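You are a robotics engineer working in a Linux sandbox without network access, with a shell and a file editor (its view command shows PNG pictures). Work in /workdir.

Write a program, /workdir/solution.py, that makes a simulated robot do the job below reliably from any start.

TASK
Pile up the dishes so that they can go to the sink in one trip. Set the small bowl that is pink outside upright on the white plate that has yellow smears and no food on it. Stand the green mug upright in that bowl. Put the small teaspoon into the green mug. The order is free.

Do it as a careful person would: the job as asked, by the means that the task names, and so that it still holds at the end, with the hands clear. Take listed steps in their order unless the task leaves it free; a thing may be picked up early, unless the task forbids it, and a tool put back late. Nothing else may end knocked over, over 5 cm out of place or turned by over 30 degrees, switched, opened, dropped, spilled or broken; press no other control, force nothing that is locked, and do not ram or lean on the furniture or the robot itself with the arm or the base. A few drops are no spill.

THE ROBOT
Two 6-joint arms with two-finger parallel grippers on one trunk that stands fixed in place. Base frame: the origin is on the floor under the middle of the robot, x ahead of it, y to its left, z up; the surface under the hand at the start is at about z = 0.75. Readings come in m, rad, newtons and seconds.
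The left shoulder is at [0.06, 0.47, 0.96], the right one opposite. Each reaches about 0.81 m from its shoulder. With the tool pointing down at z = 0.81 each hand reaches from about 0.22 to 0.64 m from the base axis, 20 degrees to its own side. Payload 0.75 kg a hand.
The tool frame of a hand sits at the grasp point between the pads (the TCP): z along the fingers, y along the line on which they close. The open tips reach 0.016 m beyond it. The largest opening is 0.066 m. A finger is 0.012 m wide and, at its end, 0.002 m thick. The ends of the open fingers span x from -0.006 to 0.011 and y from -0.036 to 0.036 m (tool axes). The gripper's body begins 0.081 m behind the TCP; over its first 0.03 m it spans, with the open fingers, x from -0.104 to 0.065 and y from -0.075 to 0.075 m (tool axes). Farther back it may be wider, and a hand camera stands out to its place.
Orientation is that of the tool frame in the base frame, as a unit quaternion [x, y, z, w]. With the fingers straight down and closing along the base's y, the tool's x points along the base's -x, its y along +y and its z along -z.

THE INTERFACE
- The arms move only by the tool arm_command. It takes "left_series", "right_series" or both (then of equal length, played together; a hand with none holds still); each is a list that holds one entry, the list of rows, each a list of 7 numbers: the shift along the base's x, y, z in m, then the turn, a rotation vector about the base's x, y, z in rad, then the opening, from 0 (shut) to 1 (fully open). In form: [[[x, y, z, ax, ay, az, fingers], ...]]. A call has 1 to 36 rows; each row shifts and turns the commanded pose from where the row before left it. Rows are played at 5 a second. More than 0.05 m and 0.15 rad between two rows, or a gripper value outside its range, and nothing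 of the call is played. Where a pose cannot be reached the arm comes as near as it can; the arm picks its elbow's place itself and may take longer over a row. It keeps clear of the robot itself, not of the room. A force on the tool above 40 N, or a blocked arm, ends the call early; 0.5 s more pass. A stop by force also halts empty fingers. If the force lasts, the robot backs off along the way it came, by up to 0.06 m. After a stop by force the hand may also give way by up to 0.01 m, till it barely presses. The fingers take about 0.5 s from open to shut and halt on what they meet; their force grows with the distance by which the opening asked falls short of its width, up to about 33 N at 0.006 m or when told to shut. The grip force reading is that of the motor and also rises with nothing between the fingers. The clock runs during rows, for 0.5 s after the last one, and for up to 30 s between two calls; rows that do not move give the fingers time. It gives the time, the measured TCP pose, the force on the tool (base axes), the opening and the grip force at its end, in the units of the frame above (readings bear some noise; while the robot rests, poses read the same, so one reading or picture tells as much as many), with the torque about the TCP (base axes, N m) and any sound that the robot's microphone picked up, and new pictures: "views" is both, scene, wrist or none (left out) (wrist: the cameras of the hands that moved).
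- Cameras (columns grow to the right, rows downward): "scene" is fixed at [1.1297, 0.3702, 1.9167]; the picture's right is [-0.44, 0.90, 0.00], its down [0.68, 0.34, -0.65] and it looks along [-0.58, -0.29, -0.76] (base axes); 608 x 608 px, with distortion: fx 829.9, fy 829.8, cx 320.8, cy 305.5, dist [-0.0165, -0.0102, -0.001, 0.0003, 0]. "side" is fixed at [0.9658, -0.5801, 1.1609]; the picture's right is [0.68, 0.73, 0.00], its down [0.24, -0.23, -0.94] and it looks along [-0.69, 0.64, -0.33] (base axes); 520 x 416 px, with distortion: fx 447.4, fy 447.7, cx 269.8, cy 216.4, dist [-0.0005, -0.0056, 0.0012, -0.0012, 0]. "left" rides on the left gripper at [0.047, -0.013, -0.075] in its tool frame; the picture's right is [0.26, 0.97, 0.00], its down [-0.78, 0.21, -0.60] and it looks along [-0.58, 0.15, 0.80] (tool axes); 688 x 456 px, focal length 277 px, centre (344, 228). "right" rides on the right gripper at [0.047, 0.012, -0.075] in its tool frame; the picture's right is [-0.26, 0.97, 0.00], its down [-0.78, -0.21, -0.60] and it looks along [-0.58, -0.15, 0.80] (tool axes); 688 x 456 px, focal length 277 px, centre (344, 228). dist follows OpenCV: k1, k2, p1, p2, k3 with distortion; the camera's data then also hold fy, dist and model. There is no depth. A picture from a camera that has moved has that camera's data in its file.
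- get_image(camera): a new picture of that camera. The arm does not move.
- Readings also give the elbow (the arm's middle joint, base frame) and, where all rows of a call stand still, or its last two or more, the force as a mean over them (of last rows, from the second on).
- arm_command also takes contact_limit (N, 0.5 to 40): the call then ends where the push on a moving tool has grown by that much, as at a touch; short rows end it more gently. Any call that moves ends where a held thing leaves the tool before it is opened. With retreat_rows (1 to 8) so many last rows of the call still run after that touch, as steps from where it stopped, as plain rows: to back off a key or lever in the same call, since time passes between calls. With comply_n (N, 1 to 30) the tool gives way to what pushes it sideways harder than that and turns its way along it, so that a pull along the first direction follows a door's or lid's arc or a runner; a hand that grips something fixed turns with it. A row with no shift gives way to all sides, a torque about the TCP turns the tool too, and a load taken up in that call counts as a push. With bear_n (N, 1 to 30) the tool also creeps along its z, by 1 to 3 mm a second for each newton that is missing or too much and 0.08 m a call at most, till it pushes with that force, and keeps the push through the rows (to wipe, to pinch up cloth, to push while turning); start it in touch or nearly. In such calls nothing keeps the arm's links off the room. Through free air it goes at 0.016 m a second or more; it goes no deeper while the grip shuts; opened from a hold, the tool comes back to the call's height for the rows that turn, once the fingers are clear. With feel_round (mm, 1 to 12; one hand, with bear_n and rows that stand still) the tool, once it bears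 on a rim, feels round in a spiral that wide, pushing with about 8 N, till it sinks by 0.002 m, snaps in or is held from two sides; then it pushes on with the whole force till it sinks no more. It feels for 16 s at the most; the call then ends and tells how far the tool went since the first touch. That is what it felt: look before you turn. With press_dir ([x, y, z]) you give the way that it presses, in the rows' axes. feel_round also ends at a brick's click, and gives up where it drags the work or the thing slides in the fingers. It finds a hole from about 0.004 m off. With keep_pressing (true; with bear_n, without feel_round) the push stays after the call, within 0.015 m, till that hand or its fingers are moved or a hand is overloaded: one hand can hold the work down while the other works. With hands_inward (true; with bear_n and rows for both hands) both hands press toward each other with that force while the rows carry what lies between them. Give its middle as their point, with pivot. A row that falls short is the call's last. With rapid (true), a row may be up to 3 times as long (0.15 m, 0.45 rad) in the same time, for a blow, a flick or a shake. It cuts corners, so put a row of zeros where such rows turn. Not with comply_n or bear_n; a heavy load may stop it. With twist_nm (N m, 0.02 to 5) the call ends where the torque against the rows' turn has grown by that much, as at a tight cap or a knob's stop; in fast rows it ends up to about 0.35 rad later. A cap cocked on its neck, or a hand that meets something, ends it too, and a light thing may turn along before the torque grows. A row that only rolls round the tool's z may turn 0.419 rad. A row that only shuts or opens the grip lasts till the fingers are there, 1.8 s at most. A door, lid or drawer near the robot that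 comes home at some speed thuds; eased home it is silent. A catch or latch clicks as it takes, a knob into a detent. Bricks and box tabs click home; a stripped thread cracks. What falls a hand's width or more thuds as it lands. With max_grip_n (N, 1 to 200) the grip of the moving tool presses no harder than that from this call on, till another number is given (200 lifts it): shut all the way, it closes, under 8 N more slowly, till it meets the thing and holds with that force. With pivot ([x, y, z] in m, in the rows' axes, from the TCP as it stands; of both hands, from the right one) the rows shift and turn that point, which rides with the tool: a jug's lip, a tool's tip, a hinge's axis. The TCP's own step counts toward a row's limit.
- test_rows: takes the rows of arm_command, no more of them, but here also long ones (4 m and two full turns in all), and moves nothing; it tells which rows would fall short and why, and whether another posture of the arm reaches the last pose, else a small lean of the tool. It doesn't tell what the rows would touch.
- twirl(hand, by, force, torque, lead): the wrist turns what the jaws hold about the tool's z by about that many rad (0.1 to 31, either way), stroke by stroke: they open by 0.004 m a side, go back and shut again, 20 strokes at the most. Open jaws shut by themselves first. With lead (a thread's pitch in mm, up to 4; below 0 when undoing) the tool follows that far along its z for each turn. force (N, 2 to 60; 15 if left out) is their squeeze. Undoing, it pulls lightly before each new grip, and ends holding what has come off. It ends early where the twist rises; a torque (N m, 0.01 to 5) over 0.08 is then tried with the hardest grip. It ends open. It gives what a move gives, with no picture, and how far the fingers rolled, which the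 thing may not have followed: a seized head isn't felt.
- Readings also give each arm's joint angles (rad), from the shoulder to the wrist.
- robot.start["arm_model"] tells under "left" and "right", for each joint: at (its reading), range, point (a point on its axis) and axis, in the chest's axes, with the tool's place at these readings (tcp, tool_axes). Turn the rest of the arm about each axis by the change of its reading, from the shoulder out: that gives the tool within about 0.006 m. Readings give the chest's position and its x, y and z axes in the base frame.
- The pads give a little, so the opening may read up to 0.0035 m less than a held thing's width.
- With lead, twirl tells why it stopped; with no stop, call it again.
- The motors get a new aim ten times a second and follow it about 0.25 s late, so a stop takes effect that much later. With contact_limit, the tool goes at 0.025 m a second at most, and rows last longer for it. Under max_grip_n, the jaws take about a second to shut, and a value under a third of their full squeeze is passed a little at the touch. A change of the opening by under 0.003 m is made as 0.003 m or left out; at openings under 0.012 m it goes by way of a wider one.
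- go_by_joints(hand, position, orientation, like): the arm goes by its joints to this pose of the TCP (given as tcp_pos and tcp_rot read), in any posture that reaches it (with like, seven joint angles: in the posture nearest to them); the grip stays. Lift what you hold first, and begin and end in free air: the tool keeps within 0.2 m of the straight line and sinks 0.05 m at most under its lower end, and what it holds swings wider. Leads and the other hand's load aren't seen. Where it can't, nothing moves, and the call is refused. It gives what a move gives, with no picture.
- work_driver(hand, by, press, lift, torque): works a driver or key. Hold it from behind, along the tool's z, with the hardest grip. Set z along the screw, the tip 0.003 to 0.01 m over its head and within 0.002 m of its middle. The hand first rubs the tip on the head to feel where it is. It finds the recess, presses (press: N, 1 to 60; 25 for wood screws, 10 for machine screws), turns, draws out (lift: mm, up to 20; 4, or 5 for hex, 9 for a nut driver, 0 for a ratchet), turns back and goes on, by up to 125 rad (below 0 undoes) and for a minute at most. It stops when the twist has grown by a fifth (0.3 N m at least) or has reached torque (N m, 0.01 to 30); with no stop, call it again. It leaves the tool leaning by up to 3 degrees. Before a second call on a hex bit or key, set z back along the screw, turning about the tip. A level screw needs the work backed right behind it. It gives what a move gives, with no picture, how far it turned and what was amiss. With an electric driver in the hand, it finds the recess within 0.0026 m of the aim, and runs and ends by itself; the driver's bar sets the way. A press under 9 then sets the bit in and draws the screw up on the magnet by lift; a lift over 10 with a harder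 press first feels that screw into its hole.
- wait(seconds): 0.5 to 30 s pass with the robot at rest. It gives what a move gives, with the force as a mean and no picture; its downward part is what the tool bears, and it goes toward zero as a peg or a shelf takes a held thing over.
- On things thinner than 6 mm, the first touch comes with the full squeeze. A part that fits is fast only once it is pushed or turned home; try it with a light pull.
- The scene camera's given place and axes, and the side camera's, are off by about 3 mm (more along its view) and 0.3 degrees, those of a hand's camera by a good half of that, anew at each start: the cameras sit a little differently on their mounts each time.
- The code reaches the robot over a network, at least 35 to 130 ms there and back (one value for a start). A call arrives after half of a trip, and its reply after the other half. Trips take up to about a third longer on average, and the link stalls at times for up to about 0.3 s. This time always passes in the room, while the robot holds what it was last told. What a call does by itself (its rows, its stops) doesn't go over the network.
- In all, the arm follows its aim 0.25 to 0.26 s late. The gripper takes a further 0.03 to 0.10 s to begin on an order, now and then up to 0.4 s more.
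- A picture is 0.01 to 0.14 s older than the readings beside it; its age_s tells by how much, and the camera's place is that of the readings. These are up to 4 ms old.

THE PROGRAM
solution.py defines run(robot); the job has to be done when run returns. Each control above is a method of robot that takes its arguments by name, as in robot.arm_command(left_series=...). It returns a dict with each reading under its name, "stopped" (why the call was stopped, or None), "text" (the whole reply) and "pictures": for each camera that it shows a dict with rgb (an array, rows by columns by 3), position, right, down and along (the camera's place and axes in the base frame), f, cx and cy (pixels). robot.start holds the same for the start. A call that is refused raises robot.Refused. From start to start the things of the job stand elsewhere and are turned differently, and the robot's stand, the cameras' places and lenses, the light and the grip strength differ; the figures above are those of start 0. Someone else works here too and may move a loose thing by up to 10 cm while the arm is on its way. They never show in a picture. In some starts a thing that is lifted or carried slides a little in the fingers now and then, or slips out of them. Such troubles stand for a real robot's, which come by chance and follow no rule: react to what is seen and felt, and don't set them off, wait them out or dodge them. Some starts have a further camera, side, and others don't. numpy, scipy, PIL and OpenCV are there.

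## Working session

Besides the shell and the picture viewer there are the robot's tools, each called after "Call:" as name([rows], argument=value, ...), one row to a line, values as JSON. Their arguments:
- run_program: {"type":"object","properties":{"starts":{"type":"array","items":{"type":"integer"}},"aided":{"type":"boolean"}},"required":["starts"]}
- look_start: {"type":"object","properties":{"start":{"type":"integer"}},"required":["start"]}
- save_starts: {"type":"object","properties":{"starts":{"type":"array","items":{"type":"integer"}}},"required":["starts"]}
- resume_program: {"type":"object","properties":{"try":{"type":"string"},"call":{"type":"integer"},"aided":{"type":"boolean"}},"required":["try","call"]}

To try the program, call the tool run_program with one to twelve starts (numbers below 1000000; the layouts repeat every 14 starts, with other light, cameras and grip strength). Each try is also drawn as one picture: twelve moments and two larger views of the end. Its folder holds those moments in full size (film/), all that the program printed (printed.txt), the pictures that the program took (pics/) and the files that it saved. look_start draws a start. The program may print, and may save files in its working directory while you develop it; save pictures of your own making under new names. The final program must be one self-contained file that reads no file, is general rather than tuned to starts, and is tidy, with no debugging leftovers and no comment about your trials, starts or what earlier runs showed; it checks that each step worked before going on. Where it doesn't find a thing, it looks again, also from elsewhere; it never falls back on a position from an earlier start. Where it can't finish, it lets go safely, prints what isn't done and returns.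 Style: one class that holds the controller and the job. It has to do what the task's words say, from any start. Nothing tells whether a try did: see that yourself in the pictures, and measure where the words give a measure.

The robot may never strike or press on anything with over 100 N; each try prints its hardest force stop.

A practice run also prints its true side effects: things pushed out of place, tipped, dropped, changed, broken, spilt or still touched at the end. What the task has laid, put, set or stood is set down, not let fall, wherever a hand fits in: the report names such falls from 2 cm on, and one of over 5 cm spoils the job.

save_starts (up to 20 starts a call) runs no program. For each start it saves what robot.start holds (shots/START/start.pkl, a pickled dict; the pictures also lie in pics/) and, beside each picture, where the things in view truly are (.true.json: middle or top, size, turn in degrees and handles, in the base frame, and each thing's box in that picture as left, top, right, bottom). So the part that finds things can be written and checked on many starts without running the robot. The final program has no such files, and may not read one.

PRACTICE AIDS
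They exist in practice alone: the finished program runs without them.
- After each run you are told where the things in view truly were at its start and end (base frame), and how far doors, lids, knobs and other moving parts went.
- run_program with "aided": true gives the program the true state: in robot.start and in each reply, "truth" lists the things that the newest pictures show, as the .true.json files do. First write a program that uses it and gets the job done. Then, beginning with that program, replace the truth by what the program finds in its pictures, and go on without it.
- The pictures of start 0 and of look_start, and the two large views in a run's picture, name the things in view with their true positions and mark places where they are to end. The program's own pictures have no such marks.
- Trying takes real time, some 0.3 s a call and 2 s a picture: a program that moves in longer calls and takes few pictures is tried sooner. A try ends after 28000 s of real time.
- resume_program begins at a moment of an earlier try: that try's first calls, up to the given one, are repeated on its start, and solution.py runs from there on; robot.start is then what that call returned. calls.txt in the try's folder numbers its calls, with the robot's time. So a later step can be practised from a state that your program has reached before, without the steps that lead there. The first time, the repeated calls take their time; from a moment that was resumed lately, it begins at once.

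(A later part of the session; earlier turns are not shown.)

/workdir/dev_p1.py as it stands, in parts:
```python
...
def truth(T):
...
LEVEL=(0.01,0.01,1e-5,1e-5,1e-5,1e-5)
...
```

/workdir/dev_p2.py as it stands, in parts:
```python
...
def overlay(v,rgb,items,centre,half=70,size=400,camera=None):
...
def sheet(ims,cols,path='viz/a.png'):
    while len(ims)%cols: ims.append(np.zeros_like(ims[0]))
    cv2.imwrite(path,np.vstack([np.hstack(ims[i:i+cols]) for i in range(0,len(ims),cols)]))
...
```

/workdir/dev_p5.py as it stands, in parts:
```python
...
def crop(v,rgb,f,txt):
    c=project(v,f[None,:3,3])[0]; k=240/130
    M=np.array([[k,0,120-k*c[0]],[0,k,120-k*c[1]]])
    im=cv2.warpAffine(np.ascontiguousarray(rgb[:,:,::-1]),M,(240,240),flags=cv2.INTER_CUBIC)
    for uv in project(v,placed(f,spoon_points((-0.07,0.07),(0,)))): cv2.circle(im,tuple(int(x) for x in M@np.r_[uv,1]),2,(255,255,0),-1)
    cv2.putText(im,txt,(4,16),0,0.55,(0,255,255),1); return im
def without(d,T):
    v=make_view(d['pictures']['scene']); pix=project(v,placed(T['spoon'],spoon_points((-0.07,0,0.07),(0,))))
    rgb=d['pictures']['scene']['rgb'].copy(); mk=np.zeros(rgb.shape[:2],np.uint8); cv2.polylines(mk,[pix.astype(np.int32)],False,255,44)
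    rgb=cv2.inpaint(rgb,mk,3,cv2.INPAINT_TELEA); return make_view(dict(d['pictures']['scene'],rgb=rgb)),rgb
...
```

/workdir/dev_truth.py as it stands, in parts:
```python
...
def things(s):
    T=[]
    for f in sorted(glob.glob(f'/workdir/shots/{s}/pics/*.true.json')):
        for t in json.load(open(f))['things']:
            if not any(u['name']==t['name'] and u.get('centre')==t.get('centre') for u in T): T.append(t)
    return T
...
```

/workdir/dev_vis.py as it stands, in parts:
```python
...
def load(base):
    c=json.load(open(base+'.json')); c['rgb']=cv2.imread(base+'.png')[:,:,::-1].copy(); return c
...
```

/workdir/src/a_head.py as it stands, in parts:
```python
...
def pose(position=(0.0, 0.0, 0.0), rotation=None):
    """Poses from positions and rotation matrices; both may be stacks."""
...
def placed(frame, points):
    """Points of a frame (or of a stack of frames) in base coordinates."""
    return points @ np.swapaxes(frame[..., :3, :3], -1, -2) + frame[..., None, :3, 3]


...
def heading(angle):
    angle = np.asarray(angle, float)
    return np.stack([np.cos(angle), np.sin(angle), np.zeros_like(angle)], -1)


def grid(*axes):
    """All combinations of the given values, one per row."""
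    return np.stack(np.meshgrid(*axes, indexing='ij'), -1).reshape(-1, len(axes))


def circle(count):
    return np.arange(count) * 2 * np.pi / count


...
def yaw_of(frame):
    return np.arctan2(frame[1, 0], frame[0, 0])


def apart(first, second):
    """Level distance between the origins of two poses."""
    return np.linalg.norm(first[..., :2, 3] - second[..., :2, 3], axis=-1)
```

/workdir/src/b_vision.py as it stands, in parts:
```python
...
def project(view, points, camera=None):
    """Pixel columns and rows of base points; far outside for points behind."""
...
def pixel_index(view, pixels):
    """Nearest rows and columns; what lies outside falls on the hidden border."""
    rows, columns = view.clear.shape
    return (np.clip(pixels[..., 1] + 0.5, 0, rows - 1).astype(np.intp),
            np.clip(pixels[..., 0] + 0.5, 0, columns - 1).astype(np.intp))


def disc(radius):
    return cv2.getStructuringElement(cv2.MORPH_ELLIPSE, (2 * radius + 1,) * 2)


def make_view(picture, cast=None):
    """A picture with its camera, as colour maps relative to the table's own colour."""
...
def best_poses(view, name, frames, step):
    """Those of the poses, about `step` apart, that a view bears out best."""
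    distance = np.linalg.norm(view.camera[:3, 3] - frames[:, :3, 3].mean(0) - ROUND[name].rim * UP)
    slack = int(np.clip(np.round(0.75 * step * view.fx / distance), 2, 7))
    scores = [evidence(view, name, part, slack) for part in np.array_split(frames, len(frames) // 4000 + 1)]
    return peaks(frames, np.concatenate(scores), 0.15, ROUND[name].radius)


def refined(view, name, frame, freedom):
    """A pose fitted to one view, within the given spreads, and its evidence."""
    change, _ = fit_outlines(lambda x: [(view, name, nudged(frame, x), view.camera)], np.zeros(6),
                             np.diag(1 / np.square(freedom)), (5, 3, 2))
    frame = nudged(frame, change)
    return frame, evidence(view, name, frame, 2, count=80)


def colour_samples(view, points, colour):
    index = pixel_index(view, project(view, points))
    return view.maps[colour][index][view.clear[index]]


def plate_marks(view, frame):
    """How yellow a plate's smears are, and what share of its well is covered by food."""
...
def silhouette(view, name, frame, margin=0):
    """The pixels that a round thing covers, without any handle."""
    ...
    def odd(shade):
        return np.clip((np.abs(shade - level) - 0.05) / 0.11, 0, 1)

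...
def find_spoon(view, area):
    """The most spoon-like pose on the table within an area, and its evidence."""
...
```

```bash
cd /workdir; cat src/b_vision.py
```

```text
# -------------------------------------------------------------------- vision

def project(view, points, camera=None):
    """Pixel columns and rows of base points; far outside for points behind."""
    camera = view.camera if camera is None else camera
    local = (points - camera[..., None, :3, 3]) @ camera[..., :3, :3]
    depth = np.maximum(local[..., 2], 1e-4)
    x, y = local[..., 0] / depth, local[..., 1] / depth
    if view.dist is not None:
        k1, k2, p1, p2, k3 = view.dist
        r2 = np.minimum(x * x + y * y, 2.0)
        k = 1 + r2 * (k1 + r2 * (k2 + r2 * k3))
        x, y = (x * k + 2 * p1 * x * y + p2 * (r2 + 2 * x * x),
                y * k + p1 * (r2 + 2 * y * y) + 2 * p2 * x * y)
    return np.stack([view.fx * x + view.cx - 0.5, view.fy * y + view.cy - 0.5], -1)


def pixel_index(view, pixels):
    """Nearest rows and columns; what lies outside falls on the hidden border."""
    rows, columns = view.clear.shape
    return (np.clip(pixels[..., 1] + 0.5, 0, rows - 1).astype(np.intp),
            np.clip(pixels[..., 0] + 0.5, 0, columns - 1).astype(np.intp))


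def disc(radius):
    return cv2.getStructuringElement(cv2.MORPH_ELLIPSE, (2 * radius + 1,) * 2)


def make_view(picture, cast=None):
    """A picture with its camera, as colour maps relative to the table's own colour."""
    axes = np.array([picture['right'], picture['down'], picture['along']], float).T
    view = SimpleNamespace(
        camera=pose(picture['position'], Rotation.from_matrix(axes).as_matrix()),
        fx=picture['f'], fy=picture.get('fy', picture['f']), cx=picture['cx'], cy=picture['cy'],
        dist=picture.get('dist'), votes={})
    rgb = cv2.GaussianBlur(np.asarray(picture['rgb'], np.float32), (0, 0), 0.6)
    view.clear = np.zeros(rgb.shape[:2], bool)
    view.clear[2:-2, 2:-2] = True

    index = pixel_index(view, project(view, grid(np.arange(0.24, 0.8, 0.01), np.arange(-0.4, 0.4, 0.01), [TABLE])))
    table = rgb[index][view.clear[index]]
    if len(table) < 200:
        table = rgb.reshape(-1, 3)[::29]
    bright = table.mean(1)
    table = table[bright >= 0.55 * np.percentile(bright, 90)]
    view.cast = np.median(table / (table.mean(1, keepdims=True) + 1e-3), 0) if cast is None else cast
    red, green, blue = cv2.split(rgb / (view.cast * max(np.median(table.mean(1)), 20.0)).astype(np.float32))

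    total = red + green + blue + 0.25
    view.light = (red + green + blue) / 3
    view.maps = {'dark': -0.4 * np.log(total / 3),
                 'pink': np.clip(np.minimum(red + blue - 2 * green, 2 * (red - green)) / total, 0, 1),
                 'green': np.clip((green - np.maximum(red, blue)) / total, 0, 1),
                 'yellow': (np.minimum(red, green) - blue) / total,
                 'brown': np.minimum(red - green, green - blue) / total,
                 'teal': (np.minimum(green, blue) - red) / total}
    view.painted = {'pink': view.maps['pink'] > 0.08, 'green': view.maps['green'] > 0.06}
    black = (view.light < 0.3) & ~view.painted['pink'] & ~view.painted['green']
    black = cv2.morphologyEx(black.astype(np.uint8), cv2.MORPH_OPEN, disc(5))
    view.clear &= cv2.dilate(black, disc(3)) == 0
    view.metal = cv2.dilate(cv2.morphologyEx(black, cv2.MORPH_OPEN, disc(int(view.fx > 400 and 11 or 30))), disc(3)) == 0
    view.open_to = {'pink': view.clear & ~view.painted['green'], 'green': view.clear & ~view.painted['pink']}
    view.open_to['dark'] = view.open_to['pink'] & view.open_to['green']
    return view


def edge_votes(view, colour, slack):
    """Per direction (16) and pixel: does the colour rise that way within `slack` pixels?"""
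    if (colour, slack) not in view.votes:
        across = cv2.Sobel(view.maps[colour], cv2.CV_32F, 1, 0) / 4
        down = cv2.Sobel(view.maps[colour], cv2.CV_32F, 0, 1) / 4
        size = np.hypot(across, down) + 1e-6
        low, high = (0.03, 0.09) if colour == 'dark' else (0.012, 0.035)
        strength = np.clip((size - low) / (high - low), 0, 1) * view.clear
        layers = []
        for angle in circle(16):
            agreement = (across * np.float32(np.cos(angle)) + down * np.float32(np.sin(angle))) / size
            layer = strength * np.clip((agreement - 0.85) / 0.1, 0, 1)
            layers.append(cv2.dilate((255 * layer).astype(np.uint8), disc(slack)))
        view.votes[colour, slack] = np.stack(layers)
    return view.votes[colour, slack]


def rim_points(name, count):
    return ROUND[name].ring * heading(circle(count)) + ROUND[name].rim * UP


def outward(pixels):
    """Normals of a projected rim that is seen from its open side."""
    along = np.roll(pixels, -1, -2) - np.roll(pixels, 1, -2)
    return unit(np.stack([-along[..., 1], along[..., 0]], -1))


def wall_points(name, count):
    """Points on the coloured outside, and their normals."""
    height, radius = ROUND[name].wall.T
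    around = heading(circle(count))[:, None]
    normals = unit(around - np.gradient(radius, height)[:, None] * UP)
    return (radius[:, None] * around + height[:, None] * UP).reshape(-1, 3), normals.reshape(-1, 3)


def evidence(view, name, frames, slack, camera=None, count=32):
    """How well a view bears out a round thing at these poses: about 0.5 and more
    where it is, 0 where it is out of sight, below 0 where it is not."""
    shape = ROUND[name]
    camera = view.camera if camera is None else camera
    open_to = view.open_to[shape.colour]
    eye = np.einsum('...ji,...j->...i', frames[..., :3, :3], camera[..., :3, 3] - frames[..., :3, 3])
    sees_inside = eye[..., 2] > shape.rim

    pixels = project(view, placed(frames, rim_points(name, count)), camera)
    normals, index = outward(pixels), pixel_index(view, pixels)
    direction = np.round(np.arctan2(normals[..., 1], normals[..., 0]) * 8 / np.pi).astype(np.intp) % 16
    layers = edge_votes(view, shape.colour, slack)
    votes = layers[(direction, *index)]
    if name == 'cup':
        votes = np.maximum(votes, layers[((direction + 8) % 16, *index)])
    score = sees_inside * (open_to[index] * (votes / 255 - 0.3)).mean(-1)
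    if shape.wall is None:
        return score

    painted = view.painted[shape.colour]
    index = pixel_index(view, project(view, placed(frames, rim_points(name, 12) * (0.8, 0.8, 1)), camera))
    score = score - sees_inside * painted[index].mean(-1)
    points, normals = wall_points(name, count // 2)
    facing = np.maximum((unit(eye[..., None, :] - points) * normals).sum(-1), 0)
    index = pixel_index(view, project(view, placed(frames, points), camera))
    agreed = (facing * open_to[index] * (2 * painted[index] - 1)).sum(-1)
    return score + 0.6 * agreed / (facing.sum(-1) + 0.01 * len(points))


def outline(view, name, frame, camera, count=96):
    """Points of a thing that show as edges, and the way in which its colour rises there."""
    shape = ROUND[name]
    points = rim_points(name, count)
    normals = outward(project(view, placed(frame, points), camera))
    if (camera[:3, 3] - frame[:3, 3]) @ frame[:3, 2] < shape.rim:
        points, normals = points[:0], normals[:0]
    if shape.wall is None:
        return points, normals
    wall = wall_points(name, 60)[0]
    pixels = np.clip(project(view, placed(frame, wall), camera), -1e4, 1e4).astype(np.float32)
    hull = cv2.convexHull(pixels, returnPoints=False)[:, 0]
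    points, normals = [points], [normals]
    for first, second in zip(hull, np.roll(hull, -1)):
        along = pixels[second] - pixels[first]
        if min(wall[first, 2], wall[second, 2]) < shape.wall[-1, 0]:
            pieces = int(np.linalg.norm(wall[second] - wall[first]) / 0.004) + 1
            points.append(wall[first] + (np.arange(pieces)[:, None] + 0.5) / pieces * (wall[second] - wall[first]))
            normals.append(np.tile(unit(np.array([-along[1], along[0]])), (pieces, 1)))
    return np.concatenate(points), np.concatenate(normals)


def edge_offsets(view, colour, pixels, normals, reach):
    """How far along the normals the real edges lie, in pixels, with weights."""
    steps = np.arange(-reach - 1, reach + 1.01, 0.25)
    line = np.clip(pixels[:, None] + steps[:, None] * normals[:, None], -9, 9999)
    profile = map_coordinates(view.maps[colour], [line[..., 1], line[..., 0]], order=1)
    rise, steps = profile[:, 8:] - profile[:, :-8], steps[4:-4]
    best = (np.minimum(rise, 0.1) * np.exp(-0.5 * (steps / reach) ** 2) + rise).argmax(1)
    each = np.arange(len(pixels))
    usable = view.open_to[colour][pixel_index(view, line[each, best + 4])] & (best > 0) & (best < len(steps) - 1)
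    return steps[best], usable * np.clip((rise[each, best] - 0.015) / 0.05, 0, 1)


def fit_outlines(sightings, start, information, reaches=(7, 5, 4, 3, 2, 2)):
    """Robust least squares on the things' edges; gives the unknowns and their covariance.

    sightings(x) lists (view, name, thing's pose, camera's pose) for the unknowns
    x, which have a prior of zero with the given information matrix.
    """
    x = np.array(start, float)
    for reach in reaches:
        seen = sightings(x)
        outlines = [outline(*sighting) for sighting in seen]

        def drawn(changed):
            return [project(view, placed(frame, points), camera)
                    for (view, _, frame, camera), (points, _) in zip(changed, outlines)]

        pixels = drawn(seen)
        found = [edge_offsets(view, ROUND[name].colour, at, normals, reach)
                 for (view, name, _, _), at, (_, normals) in zip(seen, pixels, outlines)]
        offsets, weights = (np.concatenate(part) for part in zip(*found))
        pixels, normals = np.concatenate(pixels), np.concatenate([normals for _, normals in outlines])
        slopes = np.array([((np.concatenate(drawn(sightings(x + change))) - pixels) * normals).sum(1) / 1e-5
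                           for change in 1e-5 * np.eye(len(x))]).T * (weights > 0)[:, None]
        step = np.zeros(len(x))
        for spread in np.array([1.0, 0.8, 0.6, 0.6, 0.6]) * reach:
            trust = 0.15 * weights / (1 + ((offsets - slopes @ step) / spread) ** 2) ** 2
            total = slopes.T @ (slopes * trust[:, None]) + information
            step = np.linalg.solve(total, slopes.T @ (trust * offsets) - information @ x)
        x += step
    return x, np.linalg.inv(total)


def peaks(frames, scores, least, distance, most=6):
    """The best scoring poses that lie at least `distance` apart."""
    found, scores = [], scores.copy()
    while len(found) < most and scores.max() >= least:
        best = scores.argmax()
        found.append((frames[best], scores[best]))
        scores[apart(frames, frames[best]) < distance] = -np.inf
    return found


def best_poses(view, name, frames, step):
    """Those of the poses, about `step` apart, that a view bears out best."""
    distance = np.linalg.norm(view.camera[:3, 3] - frames[:, :3, 3].mean(0) - ROUND[name].rim * UP)
    slack = int(np.clip(np.round(0.75 * step * view.fx / distance), 2, 7))
    scores = [evidence(view, name, part, slack) for part in np.array_split(frames, len(frames) // 4000 + 1)]
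    return peaks(frames, np.concatenate(scores), 0.15, ROUND[name].radius)


def refined(view, name, frame, freedom):
    """A pose fitted to one view, within the given spreads, and its evidence."""
    change, _ = fit_outlines(lambda x: [(view, name, nudged(frame, x), view.camera)], np.zeros(6),
                             np.diag(1 / np.square(freedom)), (5, 3, 2))
    frame = nudged(frame, change)
    return frame, evidence(view, name, frame, 2, count=80)


def colour_samples(view, points, colour):
    index = pixel_index(view, project(view, points))
    return view.maps[colour][index][view.clear[index]]


def plate_marks(view, frame):
    """How yellow a plate's smears are, and what share of its well is covered by food."""
    spots = grid(*[np.arange(-0.085, 0.086, 0.003)] * 2)
    radius = np.linalg.norm(spots, axis=1)
    points = placed(frame, np.c_[spots, np.interp(radius, (0.05, 0.07), (0.008, 0.025))])
    yellow = colour_samples(view, points[radius < 0.085], 'yellow')
    brown = colour_samples(view, points[radius < 0.055], 'brown')
    if len(yellow) < 200 or len(brown) < 100:
        return 0.0, 0.0
    return np.percentile(yellow, 90) - np.percentile(yellow, 10), np.mean(brown > 0.05)


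def silhouette(view, name, frame, margin=0):
    """The pixels that a round thing covers, without any handle."""
    shape = ROUND[name]
    points = rim_points(name, 40) * (shape.radius / shape.ring, shape.radius / shape.ring, 1)
    points = np.r_[points, points * (1, 1, 0.5) if shape.wall is None else wall_points(name, 40)[0]]
    pixels = project(view, placed(frame, points))
    mask = np.zeros(view.clear.shape, np.uint8)
    if np.abs(pixels).max() < 2e4:
        cv2.fillConvexPoly(mask, cv2.convexHull(np.round(pixels).astype(np.int32)), 1)
    return cv2.dilate(mask, disc(margin)) > 0


def handle_evidence(view, frame):
    """For each of 72 turns of the mug about its axis, how well a view shows the handle there."""
    points = placed(frame @ pose(rotation=about('z', circle(72))), np.insert(HANDLE, 1, 0.0, axis=1))
    index = pixel_index(view, project(view, points))
    telling = view.open_to['green'] & ~silhouette(view, 'mug', frame, 2)
    return (telling[index] * (2 * view.painted['green'][index] - 1)).mean(-1)


def spoon_points(along, across, margin=0.0):
    """Points of the spoon: `across` runs from -1 to 1 over its width plus a margin."""
    along, across = grid(along, across).T
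    half = np.interp(along, SPOON[:, 0], SPOON[:, 1]) + margin
    return np.c_[along, across * half, np.interp(along, SPOON[:, 0], SPOON[:, 2])]


def spoon_evidence(view, frames, slack, head_only=False):
    """How well a view shows bright metal against a plain ground at these poses (up to 1)."""
    if ('shade', slack) not in view.votes:
        view.votes['shade', slack] = cv2.dilate(view.maps['dark'], disc(slack))

    def sample(points, shade):
        index = pixel_index(view, project(view, placed(frames, points)))
        return shade[index], view.open_to['dark'][index] | (view.light[index] < 0.3) & view.metal[index]

    ring = SPOON[7] * (1, 0, 1) + 0.031 * heading(circle(12))
    around = ring if head_only else np.r_[spoon_points(np.arange(-0.07, 0.071, 0.014), (-1, 1), 0.010),
                                          spoon_points((-0.080, 0.079), (-1, 0, 1))]
    ground, in_sight = sample(around, view.maps['dark'])
    level = np.median(ground, -1)[..., None]

    def odd(shade):
        return np.clip((np.abs(shade - level) - 0.05) / 0.11, 0, 1)

    clutter = (odd(ground) * in_sight).mean(-1)
    shade, in_sight = sample(spoon_points(np.arange(0.032, 0.068, 0.008), (-0.75, 0, 0.75)), view.votes['shade', slack])
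    head = (odd(shade) * in_sight).mean(-1)
    if head_only:
        return head - 1.3 * clutter
    shade, in_sight = sample(spoon_points(np.arange(-0.067, 0.026, 0.005), (-0.5, 0.5)), view.votes['shade', slack])
    return np.sqrt(head * (odd(shade) * in_sight).mean(-1)) - 1.3 * clutter


def find_spoon(view, area):
    """The most spoon-like pose on the table within an area, and its evidence."""
    head = pose((-SPOON[7, 0], 0.0, 0.0))
    spots = pose(grid(np.arange(*area[0], 0.006), np.arange(*area[1], 0.006), [TABLE]))
    distance = np.linalg.norm(view.camera[:3, 3] - spots[:, :3, 3].mean(0))
    slack = int(np.clip(np.round(0.0025 * view.fx / distance), 1, 6))
    best = (None, 0.0)
    for spot, _ in peaks(spots, spoon_evidence(view, spots @ head, 1, head_only=True), 0.15, 0.02, most=14):
        moves = grid(*[(-0.005, 0.0, 0.005)] * 2, [0.0], [0.0], [0.0], circle(90))
        frames = nudged(spot, moves) @ head
        frame = frames[spoon_evidence(view, frames, slack).argmax()]
        for step in (0.002, 0.001):
            moves = grid(*[np.arange(-2, 3) * step] * 2, [0.0], [0.0], [0.0], np.arange(-2, 3) * step * 15)
            frames = nudged(frame, moves)
            scores = spoon_evidence(view, frames, 0)
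            frame = nudged(frame, moves[np.argsort(scores)[-6:]].mean(0))
        if scores.max() > best[1]:
            best = (frame, scores.max())
    return best
```

```bash
cd /workdir; for f in dev_truth.py dev_p1.py dev_p2.py dev_p3.py dev_p4.py dev_p5.py dev_kin.py solution.py; do echo "#### $f"; cat $f; done
```

```text
#### dev_truth.py
import pickle, json, numpy as np, glob
def things(s):
    T=[]
    for f in sorted(glob.glob(f'/workdir/shots/{s}/pics/*.true.json')):
        for t in json.load(open(f))['things']:
            if not any(u['name']==t['name'] and u.get('centre')==t.get('centre') for u in T): T.append(t)
    return T
if __name__=='__main__':
    names={}
    for s in range(20):
        T=things(s)
        print(s, ' | '.join(f"{t['name']} {t['centre'][:2]} {t['yaw']}" for t in T if t['name'] in('mug','small bowl','curry plate','teaspoon')))
    for s in (16,17,18,19):
        for t in things(s): 
            if t['name'] not in names: names[t['name']]=1; print(s,t)
#### dev_p1.py
import sys,time,pickle
exec(open('src/a_head.py').read()+open('src/b_vision.py').read())
from dev_truth import things
np.set_printoptions(precision=3,suppress=True,linewidth=200)
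NM={'curry plate':'plate','small bowl':'bowl','mug':'mug','teaspoon':'spoon'}
def truth(T):
    o={}
    for t in T:
        if t['name'] in NM:
            c=np.array(t['centre']); y=np.radians(t['yaw'])
            if t['name']=='mug':
                if abs(t['yaw']-110)<0.1 and c[1]>0.1 and c[0]>0.6: continue
                c[:2]-=0.019*heading(y)[:2]
            c[2]=t['foot_top_z'][0]; o[NM[t['name']]]=pose(c,about('z',y))
    return o
LEVEL=(0.01,0.01,1e-5,1e-5,1e-5,1e-5)
if __name__=='__main__':
  good={n:[] for n in ROUND}; bad={n:[] for n in ROUND}; rel=[]
  for s in range(60):
    d=pickle.load(open(f'shots/{s}/start.pkl','rb')); T=truth(things(s)); t0=time.time()
    v=make_view(d['pictures']['scene']); E={}
    for n in ROUND:
        fr=pose(grid(np.arange(*WORK_AREA[0],0.005),np.arange(*WORK_AREA[1],0.005),[TABLE]))
        for f,sc in best_poses(v,n,fr,0.005):
            f,a=refined(v,n,f,LEVEL)
            e=(f-T[n])[:2,3]*1000
            r=(s,round(a,2))+(tuple(np.round(plate_marks(v,f),3)) if n=='plate' else ())
            if abs(e).max()<20: good[n].append(r); E[n]=e
            elif a>0.15: bad[n].append(r+tuple(np.round(f[:2,3],2)))
        if n not in E: print('MISS',s,n)
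    if len(E)==3:
        u=unit(v.camera[:2,3]-T['plate'][:2,3]); rel.append([(E['plate']-E['mug'])@u,(E['bowl']-E['mug'])@u,np.linalg.norm(E['plate']-E['bowl'])])
  for n in ROUND:
    print(n,'good',np.percentile(np.array(good[n])[:,1:],[0,10,50,100],axis=0).T)
    print(' bad',[tuple(map(float,b)) for b in sorted(bad[n],key=lambda r:-r[1]) if n!='plate' or (b[3]<0.1 and b[2]>0.02)][:14])
  print(np.mean(rel,0),np.std(rel,0),time.time()-t0)
#### dev_p2.py
from dev_p1 import *
def overlay(v,rgb,items,centre,half=70,size=400,camera=None):
    camera=v.camera if camera is None else camera
    c=project(v,np.array([centre]),camera)[0]; k=size/2/half
    M=np.array([[k,0,size/2-k*c[0]],[0,k,size/2-k*c[1]]])
    im=cv2.warpAffine(np.ascontiguousarray(rgb[:,:,::-1]),M,(size,size),flags=cv2.INTER_CUBIC)
    for n,f in items:
        for uv in project(v,placed(f,outline(v,n,f,camera,48)[0]),camera):
            u=M@np.r_[uv,1]
            if abs(u).max()<3000: cv2.circle(im,(int(round(u[0])),int(round(u[1]))),1,(255,255,0),-1)
    return im
def sheet(ims,cols,path='viz/a.png'):
    while len(ims)%cols: ims.append(np.zeros_like(ims[0]))
    cv2.imwrite(path,np.vstack([np.hstack(ims[i:i+cols]) for i in range(0,len(ims),cols)]))
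if __name__=='__main__':
    ims=[]
    for s,cam,n,half in((2,'scene','bowl',60),(58,'scene','bowl',60),(4,'side','bowl',45),(0,'side','bowl',45),(4,'side','plate',60),(4,'scene','mug',70)):
        d=pickle.load(open(f'shots/{s}/start.pkl','rb')); T=truth(things(s)); v=make_view(d['pictures'][cam])
        f,a=refined(v,n,T[n],LEVEL); print(s,n,a,(f-T[n])[:3,3]*1000,v.cast)
        ims.append(overlay(v,d['pictures'][cam]['rgb'],[(n,f)],f[:3,3]+0.5*ROUND[n].height*UP,half))
    sheet(ims,3)
#### dev_p3.py
from dev_p2 import *
names=list(ROUND)
def cam_search(v,T,tcp):
    ch=np.c_[np.zeros((13**3,3)),np.radians(grid(*[np.arange(-6,6.1,1.0)]*3))]
    rel=np.linalg.inv(tcp)@v.camera
    cams=nudged(tcp,ch)@rel
    sc=sum(evidence(v,n,np.broadcast_to(T[n],cams.shape),4,cams) for n in names)
    return ch[sc.argmax()],rel
if __name__=='__main__':
  for cams in(('scene',),('side',),('left','right')):
    H=np.zeros((6,6));g=np.zeros(6);N=0
    for s in range(60):
        d=pickle.load(open(f'shots/{s}/start.pkl','rb')); T=truth(things(s))
        for c in cams:
            v=make_view(d['pictures'][c])
            if c in HANDS:
                base=pose(d[c+'_tcp_pos'],Rotation.from_quat(d[c+'_tcp_rot']).as_matrix()); x0,rel=cam_search(v,T,base); sg=[.004]*3+[.06]*3
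            else: base=v.camera; rel=np.eye(4); x0=np.zeros(6); sg=[.004]*3+[.005]*3
            use=[n for n in names if c not in HANDS or evidence(v,n,T[n],4,nudged(base,x0)@rel)>0.15]
            if not use: continue
            def sight(x):
                return [(v,n,shifted(T[n],x[9+i]*UP)@np.diag([1+x[6+i]/ROUND[n].ring]*2+[1,1]),nudged(base,x[:6])@rel) for i,n in enumerate(names) if n in use]
            P=np.diag(1/np.square(sg+[.003]*6))
            x,C=fit_outlines(sight,np.r_[x0,np.zeros(6)],P,(9,7,5,4,3,2,2))
            Hi=np.linalg.inv(C[6:,6:]); H+=Hi-P[6:,6:]; g+=Hi@x[6:]; N+=1
    C=np.linalg.inv(H+np.eye(6)/.003**2); print(cams,N,'d radius, d height (plate,bowl,mug) mm',C@g*1000,'sd',np.sqrt(np.diag(C))*1000)
#### dev_p4.py
from dev_p2 import *
from dev_p3 import cam_search
for s in range(60):
    d=pickle.load(open(f'shots/{s}/start.pkl','rb')); T=truth(things(s)); t0=time.time()
    v=make_view(d['pictures']['scene'])
    f,sc=find_spoon(v,WORK_AREA); e=(f-T['spoon'])[:2,3]*1000; dy=np.degrees((yaw_of(f)-yaw_of(T['spoon'])+np.pi)%(2*np.pi)-np.pi)
    m,a=refined(v,'mug',pose(T['mug'][:3,3]),LEVEL); em=(m-T['mug'])[:2,3]*1000
    h=handle_evidence(v,m); dh=np.degrees((circle(72)[h.argmax()]-yaw_of(T['mug'])+np.pi)%(2*np.pi)-np.pi)
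    v2=make_view(d['pictures']['scene']); pix=project(v2,placed(T['spoon'],spoon_points((-0.07,0,0.07),(0,))))
    rgb=d['pictures']['scene']['rgb'].copy(); mk=np.zeros(rgb.shape[:2],np.uint8); cv2.polylines(mk,[pix.astype(np.int32)],False,255,44)
    v2=make_view(dict(d['pictures']['scene'],rgb=cv2.inpaint(rgb,mk,3,cv2.INPAINT_TELEA))); f2,sc2=find_spoon(v2,WORK_AREA)
    fr=pose(grid(np.arange(*WORK_AREA[0],0.005),np.arange(*WORK_AREA[1],0.005),[TABLE]))
    cups=[refined(v,'cup',c,LEVEL) for c,_ in best_poses(v,'cup',fr,0.005)]
    tp=[t for t in things(s) if t['name']=='toothpick holder'][0]['centre']; off=np.array(tp[:2])-(0.279,-0.261)
    print(s,'spoon %.2f next %.2f'%(sc,sc2),np.round(e-em),'%.0f'%dy,'| handle %.0f %.2f'%(dh,h.max()),'| cups',' '.join('(%.2f,%.2f) %.2f'%(*(c[:2,3]-off),a) for c,a in cups if a>0.25 and apart(c,m)>0.02))
#### dev_p5.py
from dev_p2 import *
def crop(v,rgb,f,txt):
    c=project(v,f[None,:3,3])[0]; k=240/130
    M=np.array([[k,0,120-k*c[0]],[0,k,120-k*c[1]]])
    im=cv2.warpAffine(np.ascontiguousarray(rgb[:,:,::-1]),M,(240,240),flags=cv2.INTER_CUBIC)
    for uv in project(v,placed(f,spoon_points((-0.07,0.07),(0,)))): cv2.circle(im,tuple(int(x) for x in M@np.r_[uv,1]),2,(255,255,0),-1)
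    cv2.putText(im,txt,(4,16),0,0.55,(0,255,255),1); return im
def without(d,T):
    v=make_view(d['pictures']['scene']); pix=project(v,placed(T['spoon'],spoon_points((-0.07,0,0.07),(0,))))
    rgb=d['pictures']['scene']['rgb'].copy(); mk=np.zeros(rgb.shape[:2],np.uint8); cv2.polylines(mk,[pix.astype(np.int32)],False,255,44)
    rgb=cv2.inpaint(rgb,mk,3,cv2.INPAINT_TELEA); return make_view(dict(d['pictures']['scene'],rgb=rgb)),rgb
if __name__=='__main__':
    ims=[]
    for s in (5,6,11,16,27,53,54,57,0,8):
        d=pickle.load(open(f'shots/{s}/start.pkl','rb')); T=truth(things(s)); v,rgb=without(d,T)
        f,sc=find_spoon(v,WORK_AREA); ims.append(crop(v,rgb,f,f'{s} false {sc:.2f}'))
    for s in (1,40,59,33,5):
        d=pickle.load(open(f'shots/{s}/start.pkl','rb')); T=truth(things(s)); v=make_view(d['pictures']['scene'])
        c=T['spoon'][:2,3]; f,sc=find_spoon(v,((c[0]-.08,c[0]+.08),(c[1]-.08,c[1]+.08))); ims.append(crop(v,d['pictures']['scene']['rgb'],f,f'{s} true {sc:.2f}'))
    sheet(ims,5)
#### dev_kin.py
import numpy as np
from scipy.spatial.transform import Rotation as Rot
J=[0,1,3,4,5,6]
class Kin:
    def __init__(s,m,chest=(0,0,0.96)):
        s.at=np.array(m['at'])[J]; s.rng=np.array(m['range'])[J]
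        s.pt=np.array(m['point'])[J]+chest; s.ax=np.array(m['axis'])[J]; s.ax/=np.linalg.norm(s.ax,axis=1)[:,None]
        s.tcp=np.array(m['tcp'])+chest; s.R=Rot.from_matrix(np.array(m['tool_axes']).T).as_matrix()
    def fk(s,q,jac=False):
        R=np.eye(3); t=np.zeros(3); P=[];A=[]
        for i in range(6):
            P.append(R@s.pt[i]+t); A.append(R@s.ax[i])
            Ri=Rot.from_rotvec(s.ax[i]*(q[i]-s.at[i])).as_matrix()
            t=t+R@(s.pt[i]-Ri@s.pt[i]); R=R@Ri
        p=R@s.tcp+t; Rt=R@s.R
        if jac:
            P=np.array(P);A=np.array(A)
            return p,Rt,np.vstack([np.cross(A,p-P).T,A.T]),P
        return p,Rt
    def ik(s,p,R,q):
        q=np.array(q,float)
        for _ in range(50):
            pp,RR,Jm,_=s.fk(q,True)
            e=np.r_[p-pp,Rot.from_matrix(R@RR.T).as_rotvec()]
            if np.abs(e).max()<1e-6:break
            q+=np.linalg.solve(Jm.T@Jm+1e-5*np.eye(6),Jm.T@e)
        return q
#### solution.py
import numpy as np
from scipy.spatial.transform import Rotation as Rot
J=[0,1,3,4,5,6]
class Kin:
    def __init__(s,m,chest=(0,0,0.96)):
        s.at=np.array(m['at'])[J]; s.rng=np.array(m['range'])[J]
        s.pt=np.array(m['point'])[J]+chest; s.ax=np.array(m['axis'])[J]; s.ax/=np.linalg.norm(s.ax,axis=1)[:,None]
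        s.tcp=np.array(m['tcp'])+chest; s.R=Rot.from_matrix(np.array(m['tool_axes']).T).as_matrix()
    def fk(s,q,jac=False):
        R=np.eye(3); t=np.zeros(3); P=[];A=[]
        for i in range(6):
            P.append(R@s.pt[i]+t); A.append(R@s.ax[i])
            Ri=Rot.from_rotvec(s.ax[i]*(q[i]-s.at[i])).as_matrix()
            t=t+R@(s.pt[i]-Ri@s.pt[i]); R=R@Ri
        p=R@s.tcp+t; Rt=R@s.R
        if jac:
            P=np.array(P);A=np.array(A)
            return p,Rt,np.vstack([np.cross(A,p-P).T,A.T]),P
        return p,Rt
    def ik(s,p,R,q):
        q=np.array(q,float)
        for _ in range(50):
            pp,RR,Jm,_=s.fk(q,True)
            e=np.r_[p-pp,Rot.from_matrix(R@RR.T).as_rotvec()]
            if np.abs(e).max()<1e-6:break
            q+=np.linalg.solve(Jm.T@Jm+1e-5*np.eye(6),Jm.T@e)
        return q
import pickle
np.set_printoptions(precision=4, suppress=True, linewidth=200)
DOWN=Rot.from_quat([0,1,0,0])
def pose(az,tilt,spin=0):
    return (Rot.from_euler('z',az,degrees=True)*Rot.from_euler('y',-tilt,degrees=True)*Rot.from_euler('z',spin,degrees=True)*DOWN).as_matrix()
def run(robot):
    s=robot.start
    K={h:Kin(s['arm_model'][h]) for h in('left','right')}
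    cmd={h:(np.array(s[h+'_tcp_pos']),DOWN.as_matrix()) for h in K}
    qc={h:K[h].ik(*cmd[h],np.array(s[h+'_joint angles'])[J]) for h in K}
    log=[]
    def movej(h,q,step=0.08,views=None,hold=0):
        n=int(np.ceil(np.abs(q-qc[h]).max()/step))
        while True:
            rows=[];p0,R0=cmd[h]
            for k in range(1,n+1):
                p,R=K[h].fk(qc[h]+(q-qc[h])*k/n)
                rows.append(list(p-p0)+list(Rot.from_matrix(R@R0.T).as_rotvec())+[1.0]);p0,R0=p,R
            a=np.array(rows)
            if np.linalg.norm(a[:,:3],axis=1).max()<0.045 and np.linalg.norm(a[:,3:6],axis=1).max()<0.14:break
            n+=1
        rows+=[[0]*6+[1.0]]*hold
        for i in range(0,len(rows),36):
            kw={h+'_series':[rows[i:i+36]]}
            if views and i+36>=len(rows):kw['views']=views
            r=robot.arm_command(**kw)
        cmd[h]=(p0,R0);qc[h]=q.copy()
        if r['stopped']:print('STOP',r['stopped'])
        if views: log.append((h,p0,Rot.from_matrix(R0).as_quat(),r))
        return np.array(r[h+'_joint angles'])[J]-q
    for h,sg in(('right',1),('left',-1)):
        for i,(p,R) in enumerate([([0.30,-0.2,1.0],pose(45*sg,0)),([0.42,-0.1,0.98],pose(45*sg,10)),([0.55,-0.05,0.98],pose(40*sg,40)),([0.35,-0.15,0.95],pose(45*sg,20,90)),([0.30,-0.3,1.05],pose(30*sg,0))]):
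            p=np.array(p)*[1,sg,1]
            q=K[h].ik(p,R,qc[h])
            movej(h,q-0.05)
            if i==1:
                pp,RR=K[h].fk(q-0.05)
                r=robot.go_by_joints(hand=h,position=list(pp),orientation=list(Rot.from_matrix(RR).as_quat()))
                print('gbj',np.round((np.array(r[h+'_joint angles'])[J]-q+0.05)*1000))
            ep=movej(h,q,step=0.025); ep2=movej(h,q+0.05,step=0.01); em=movej(h,q,step=0.025,views='wrist'); em2=movej(h,q-0.05,step=0.01)
            print(h[0],np.round(q,2),'fric',np.round((em-ep)*500),np.round((em2-ep2)*500),'bias',np.round((em+ep)*500),np.round((em2+ep2)*500))
    pickle.dump(log,open('log.pkl','wb'))
```

View /workdir/start0/pics/000_scene.png

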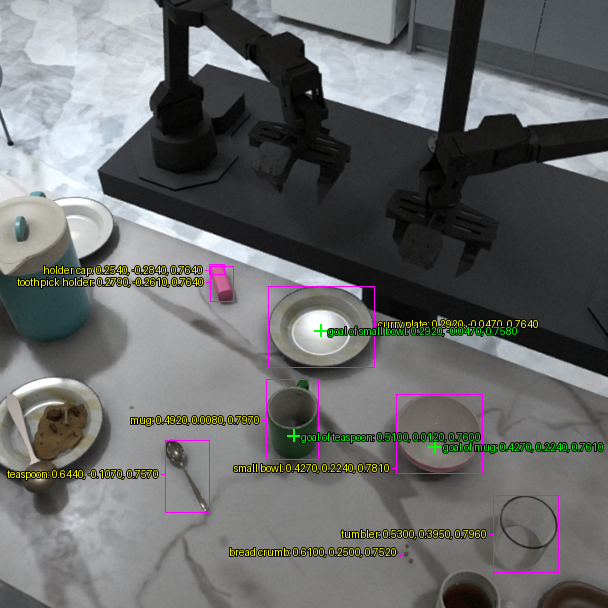

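```bash
cd /workdir; python -c "
from dev_p1 import *
for s in range(14):
    T=truth(things(s))
    print(s,' | '.join('%s %.3f %.3f %4.0f'%(n,*T[n][:2,3],np.degrees(yaw_of(T[n]))) for n in ('plate','bowl','mug','spoon')))
for t in things(0): print(t)
"; cat runs/002_start0/calls.txt | head -20; ls runs/002_start0
```

```text
0 plate 0.292 -0.047   93 | bowl 0.427 0.224 -115 | mug 0.511 0.012 -168 | spoon 0.644 -0.107 -123
1 plate 0.348 -0.159  -64 | bowl 0.316 0.138 -136 | mug 0.618 -0.058 -130 | spoon 0.613 -0.237  -27
2 plate 0.296 -0.202  100 | bowl 0.350 0.037   40 | mug 0.466 0.037   86 | spoon 0.617 -0.111 -156
3 plate 0.366 -0.136   12 | bowl 0.277 0.179 -153 | mug 0.522 0.163  166 | spoon 0.636 -0.207 -174
4 plate 0.350 -0.026    2 | bowl 0.412 0.218   51 | mug 0.589 0.131  -91 | spoon 0.541 -0.087 -175
5 plate 0.382 -0.108 -100 | bowl 0.389 0.251   11 | mug 0.435 0.085   -3 | spoon 0.619 -0.108    7
6 plate 0.288 -0.006  -61 | bowl 0.330 0.241   34 | mug 0.649 0.132   59 | spoon 0.577 -0.072 -107
7 plate 0.286 -0.118 -103 | bowl 0.257 0.155  169 | mug 0.514 0.123   76 | spoon 0.576 -0.160  -47
8 plate 0.340 -0.224 -120 | bowl 0.278 0.146   94 | mug 0.662 -0.087 -139 | spoon 0.621 -0.366 -177
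9 plate 0.303 -0.177  -85 | bowl 0.328 0.200  -44 | mug 0.567 -0.012   92 | spoon 0.560 -0.215   66
10 plate 0.342 -0.304   53 | bowl 0.278 -0.033   32 | mug 0.524 -0.212  -90 | spoon 0.616 -0.245   98
11 plate 0.301 -0.099   79 | bowl 0.422 0.145   34 | mug 0.656 0.102 -134 | spoon 0.529 -0.125   50
12 plate 0.291 -0.086  -72 | bowl 0.432 0.154  103 | mug 0.515 -0.045  -84 | spoon 0.653 -0.121  -19
13 plate 0.335 -0.065 -178 | bowl 0.342 0.226   90 | mug 0.590 0.121 -122 | spoon 0.625 -0.204 -177
{'name': 'small bowl', 'centre': [0.427, 0.224, 0.781], 'size': [0.135, 0.133, 0.062], 'yaw': -115.0, 'tilt': 0, 'foot_top_z': [0.75, 0.812], 'box': [327, 142, 432, 237]}
{'name': 'curry plate', 'centre': [0.292, -0.047, 0.764], 'size': [0.185, 0.185, 0.028], 'yaw': 93.0, 'tilt': 0, 'foot_top_z': [0.75, 0.778], 'box': [70, 0, 257, 97]}
{'name': 'mug', 'centre': [0.492, 0.008, 0.797], 'size': [0.116, 0.078, 0.095], 'yaw': -168.0, 'tilt': 0, 'foot_top_z': [0.75, 0.845], 'handles': [[0.44, -0.003, 0.805]], 'box': [210, 181, 250, 248]}
{'name': 'teaspoon', 'centre': [0.644, -0.107, 0.757], 'size': [0.14, 0.029, 0.014], 'yaw': -123.0, 'tilt': 0, 'foot_top_z': [0.75, 0.764], 'handles': [[0.654, -0.091, 0.757]]}
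{'name': 'toothpick holder', 'centre': [0.279, -0.261, 0.764], 'size': [0.029, 0.029, 0.062], 'yaw': -46.0, 'tilt': 90, 'foot_top_z': [0.75, 0.779]}
{'name': 'holder cap', 'centre': [0.254, -0.284, 0.764], 'size': [0.029, 0.029, 0.011], 'yaw': -49.0, 'tilt': 90, 'foot_top_z': [0.75, 0.779]}
{'name': 'tumbler', 'centre': [0.53, 0.395, 0.796], 'size': [0.08, 0.078, 0.092], 'yaw': -90.0, 'tilt': 0, 'foot_top_z': [0.75, 0.842], 'box': [427, 248, 493, 301]}
{'name': 'bread crumb', 'centre': [0.61, 0.25, 0.752], 'size': [0.008, 0.006, 0.004], 'yaw': -90.0, 'tilt': 0, 'foot_top_z': [0.75, 0.754]}
1 2.0 s arm_command
2 3.5 s arm_command
3 4.3 s arm_command
4 6.2 s arm_command
5 7.0 s arm_command
6 7.8 s arm_command
7 8.6 s arm_command
8 9.4 s arm_command
9 10.2 s arm_command
10 11.1 s arm_command
11 11.9 s arm_command
12 12.7 s arm_command
13 13.5 s arm_command
14 14.3 s arm_command
15 15.1 s arm_command
16 16.0 s arm_command
17 16.8 s arm_command
18 17.6 s arm_command
19 18.4 s arm_command
20 19.3 s arm_command
calls.txt
film
film.png
log.pkl
pics
printed.txt
solution.py
```

```bash
cd /workdir; ls runs/003_start1/pics | head -8; cat runs/003_start1/pics/$(ls runs/003_start1/pics | grep json | head -1); df -h /workdir | tail -1
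cat > dev_p6.py <<'E'
from dev_p2 import *
ims=[]; rows=[]
for s in range(60):
    d=pickle.load(open(f'shots/{s}/start.pkl','rb')); T=truth(things(s)); v=make_view(d['pictures']['scene'])
    fr=pose(grid(np.arange(*WORK_AREA[0],0.005),np.arange(*WORK_AREA[1],0.005),[TABLE]))
    for f,sc in best_poses(v,'plate',fr,0.005):
        f,a=refined(v,'plate',f,LEVEL)
        if a<0.25: continue
        kind='T' if apart(f,T['plate'])<0.02 else 'F' if f[0,3]>0.5 else 'C'
        prof=[]
        for r in (0.02,0.04,0.055,0.065,0.072,0.08,0.086):
            y=colour_samples(v,placed(f,r*heading(circle(60))+np.interp(r,(0.05,0.07),(0.008,0.025))*UP),'yellow')
            prof.append(np.median(y) if len(y) else np.nan)
        rows.append((kind,s,a,prof))
        if s in (0,1,5,12,20) : ims.append(overlay(v,d['pictures']['scene']['rgb'],[],f[:3,3],75,200))
for k in 'TFC':
    P=np.array([[r[2]]+r[3] for r in rows if r[0]==k]); print(k,len(P)); print(np.nanpercentile(P,[0,50,100],axis=0))
sheet(ims,6)
import glob
from PIL import Image
for c in ('left','right'):
  print([np.percentile(np.array(Image.open(f)).reshape(-1,3),80,axis=0).astype(int).tolist() for f in sorted(glob.glob(f'runs/003_start1/pics/*{c}.png'))])
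E
python dev_p6.py
```

```text
000_left.json
000_left.png
000_right.json
000_right.png
000_scene.json
000_scene.png
000_side.json
000_side.png
{"position": [0.2878, 0.1065, 1.1067], "right": [-0.2539, 0.9672, 0.0121], "down": [0.7804, 0.1974, 0.5933], "along": [0.5714, 0.1601, -0.8049], "f": 277.0, "cx": 344.0, "cy": 228.0, "age_s": 0.039}/dev/vda        252G  1.8G   80G   3% /
T 60
[[ 0.534 -0.005 -0.006  0.003  0.007  0.008  0.005  0.   ]
 [ 0.652  0.019  0.008  0.012  0.017  0.016  0.012  0.01 ]
 [ 0.7    0.026  0.015  0.024  0.024  0.028  0.02   0.022]]
F 37
[[0.251 0.04  0.039 0.033 0.021 0.013 0.005 0.   ]
 [0.404 0.1   0.096 0.061 0.045 0.028 0.022 0.018]
 [0.586 0.111 0.11  0.11  0.08  0.046 0.028 0.027]]
C 15
[[ 0.26  -0.024 -0.019 -0.014 -0.009 -0.017 -0.021 -0.021]
 [ 0.418 -0.008 -0.008 -0.007 -0.006 -0.007 -0.008 -0.009]
 [ 0.611 -0.002 -0.004 -0.004 -0.001 -0.002 -0.003 -0.003]]
[[162, 161, 157], [167, 166, 162], [168, 167, 164], [167, 165, 160], [156, 154, 150], [163, 161, 158]]
[[128, 124, 121], [147, 144, 139], [125, 122, 119], [118, 114, 108], [134, 131, 125], [146, 142, 140]]
```

View /workdir/viz/a.png

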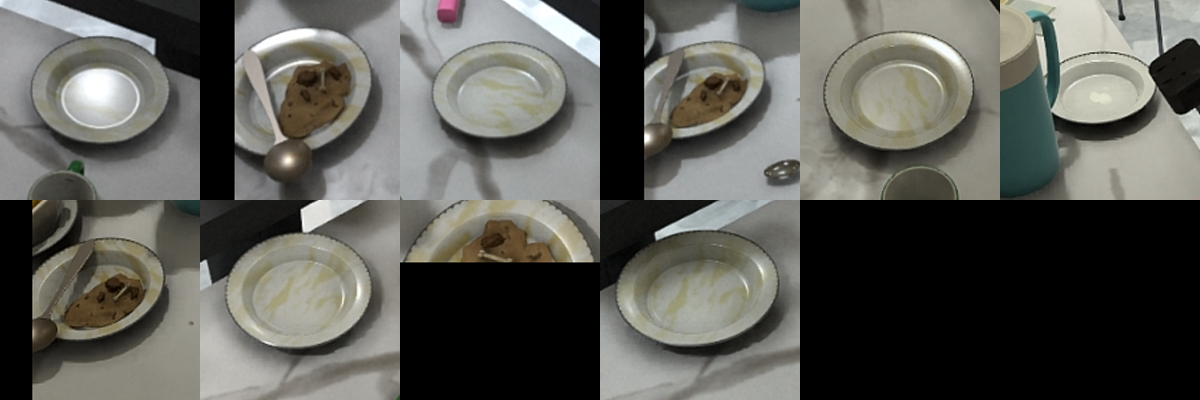

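```bash
cd /workdir; python - <<'E'
import re
s=open('src/b_vision.py').read()
old=s[s.index("    black = (view.light < 0.3)"):s.index("def edge_votes")]
new='''    black = (view.light < 0.3) & ~view.painted['pink'] & ~view.painted['green']
    black = cv2.morphologyEx(black.astype(np.uint8), cv2.MORPH_OPEN, disc(3))
    _, labels, sizes, _ = cv2.connectedComponentsWithStats(black)
    robot = sizes[:, cv2.CC_STAT_AREA] > 4000
    robot[labels[~view.clear]], robot[0] = True, False
    view.clear &= cv2.dilate(robot[labels].astype(np.uint8), disc(3)) == 0
    view.open_to = {'pink': view.clear & ~view.painted['green'], 'green': view.clear & ~view.painted['pink']}
    view.open_to['dark'] = view.open_to['pink'] & view.open_to['green']
    return view


def behind(view, things):
    """The view without the pixels that these round things cover."""
    free = np.ones_like(view.clear)
    for name, frame in things.items():
        free &= ~silhouette(view, name, frame, 2)
    return SimpleNamespace(**{**vars(view), 'open_to': {colour: mask & free for colour, mask in view.open_to.items()}})


'''
s=s.replace(old,new)
old=s[s.index("def colour_samples"):s.index("def silhouette")]
new='''def plate_marks(view, frame):
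    """How yellow a plate's smears are, and what share of its well is covered by food."""
    spots = grid(*[np.arange(-0.085, 0.086, 0.003)] * 2)
    radius = np.linalg.norm(spots, axis=1)
    index = pixel_index(view, project(view, placed(frame, np.c_[spots, np.interp(radius, (0.05, 0.07), (0.008, 0.025))])))
    shown = view.open_to['dark'][index] & (view.maps['teal'][index] < 0.04)
    yellow = view.maps['yellow'][index][shown & (radius < 0.085)]
    brown = view.maps['brown'][index][shown & (radius < 0.055)]
    if len(yellow) < 1200 or len(brown) < 400:
        return 0.0, 0.0
    return np.percentile(yellow, 90) - np.percentile(yellow, 30), np.mean(brown > 0.05)


'''
s=s.replace(old,new)
s=s.replace("view.open_to['dark'][index] | (view.light[index] < 0.3) & view.metal[index]","view.open_to['dark'][index]")
s=s.replace("clutter = (odd(ground) * in_sight).mean(-1)","clutter = np.where(in_sight, odd(ground), 0.6).mean(-1)")
open('src/b_vision.py','w').write(s)
E
cat > dev_p7.py <<'E'
from dev_p5 import *
rows=[]; ims=[]; R=[]
for s in range(60):
    d=pickle.load(open(f'shots/{s}/start.pkl','rb')); T=truth(things(s)); v=make_view(d['pictures']['scene'])
    fr=pose(grid(np.arange(*WORK_AREA[0],0.005),np.arange(*WORK_AREA[1],0.005),[TABLE]))
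    for f,sc in best_poses(v,'plate',fr,0.005):
        f,a=refined(v,'plate',f,LEVEL)
        if a<0.2: continue
        kind='T' if apart(f,T['plate'])<0.02 else 'F' if f[0,3]>0.5 else 'C'
        rows.append((kind,s,a,plate_marks(v,f)))
    m,_=refined(v,'mug',T['mug'],LEVEL); vb=behind(v,{'mug':m})
    b=[refined(vb,'bowl',f,LEVEL) for f,_ in best_poses(vb,'bowl',fr,0.005)]
    if not b or b[0][1]<0.35 or apart(b[0][0],T['bowl'])>0.02: print('bowl',s,[(round(a,2),apart(f,T['bowl'])) for f,a in b],refined(vb,'bowl',T['bowl'],LEVEL)[1])
    f,sc=find_spoon(v,WORK_AREA); v2,rgb=without(d,T); f2,sc2=find_spoon(v2,WORK_AREA)
    R.append((sc,sc2,apart(f,T['spoon'])))
    if sc2>0.45: ims.append(crop(v2,rgb,f2,f'{s} false {sc2:.2f}'))
    if sc<0.7 or apart(f,T['spoon'])>0.02: ims.append(crop(v,d['pictures']['scene']['rgb'],f,f'{s} true {sc:.2f}'))
for k in 'TFC':
    P=np.array([[r[2]]+list(r[3]) for r in rows if r[0]==k]); print(k,len(P)); print(np.percentile(P,[0,50,90,100],axis=0).T)
print(np.percentile(R,[0,10,50,90,100],axis=0).T)
sheet(ims[:15],5)
E
python dev_p7.py
```

```text
bowl 2 [(np.float64(0.27), np.float64(0.00837076559383276))] 0.29201608435357335
bowl 58 [(np.float64(0.32), np.float64(0.0064411255768191044))] 0.378988007759818
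T 60
[[0.557 0.698 0.7   0.7  ]
 [0.029 0.035 0.038 0.042]
 [0.    0.    0.    0.   ]]
F 43
[[0.201 0.339 0.544 0.599]
 [0.    0.082 0.096 0.157]
 [0.    0.6   0.759 0.877]]
C 17
[[0.21  0.41  0.55  0.646]
 [0.    0.005 0.021 0.029]
 [0.    0.    0.    0.   ]]
[[0.647 0.747 0.916 0.979 1.   ]
 [0.496 0.557 0.613 0.678 0.736]
 [0.001 0.002 0.006 0.013 0.264]]
```

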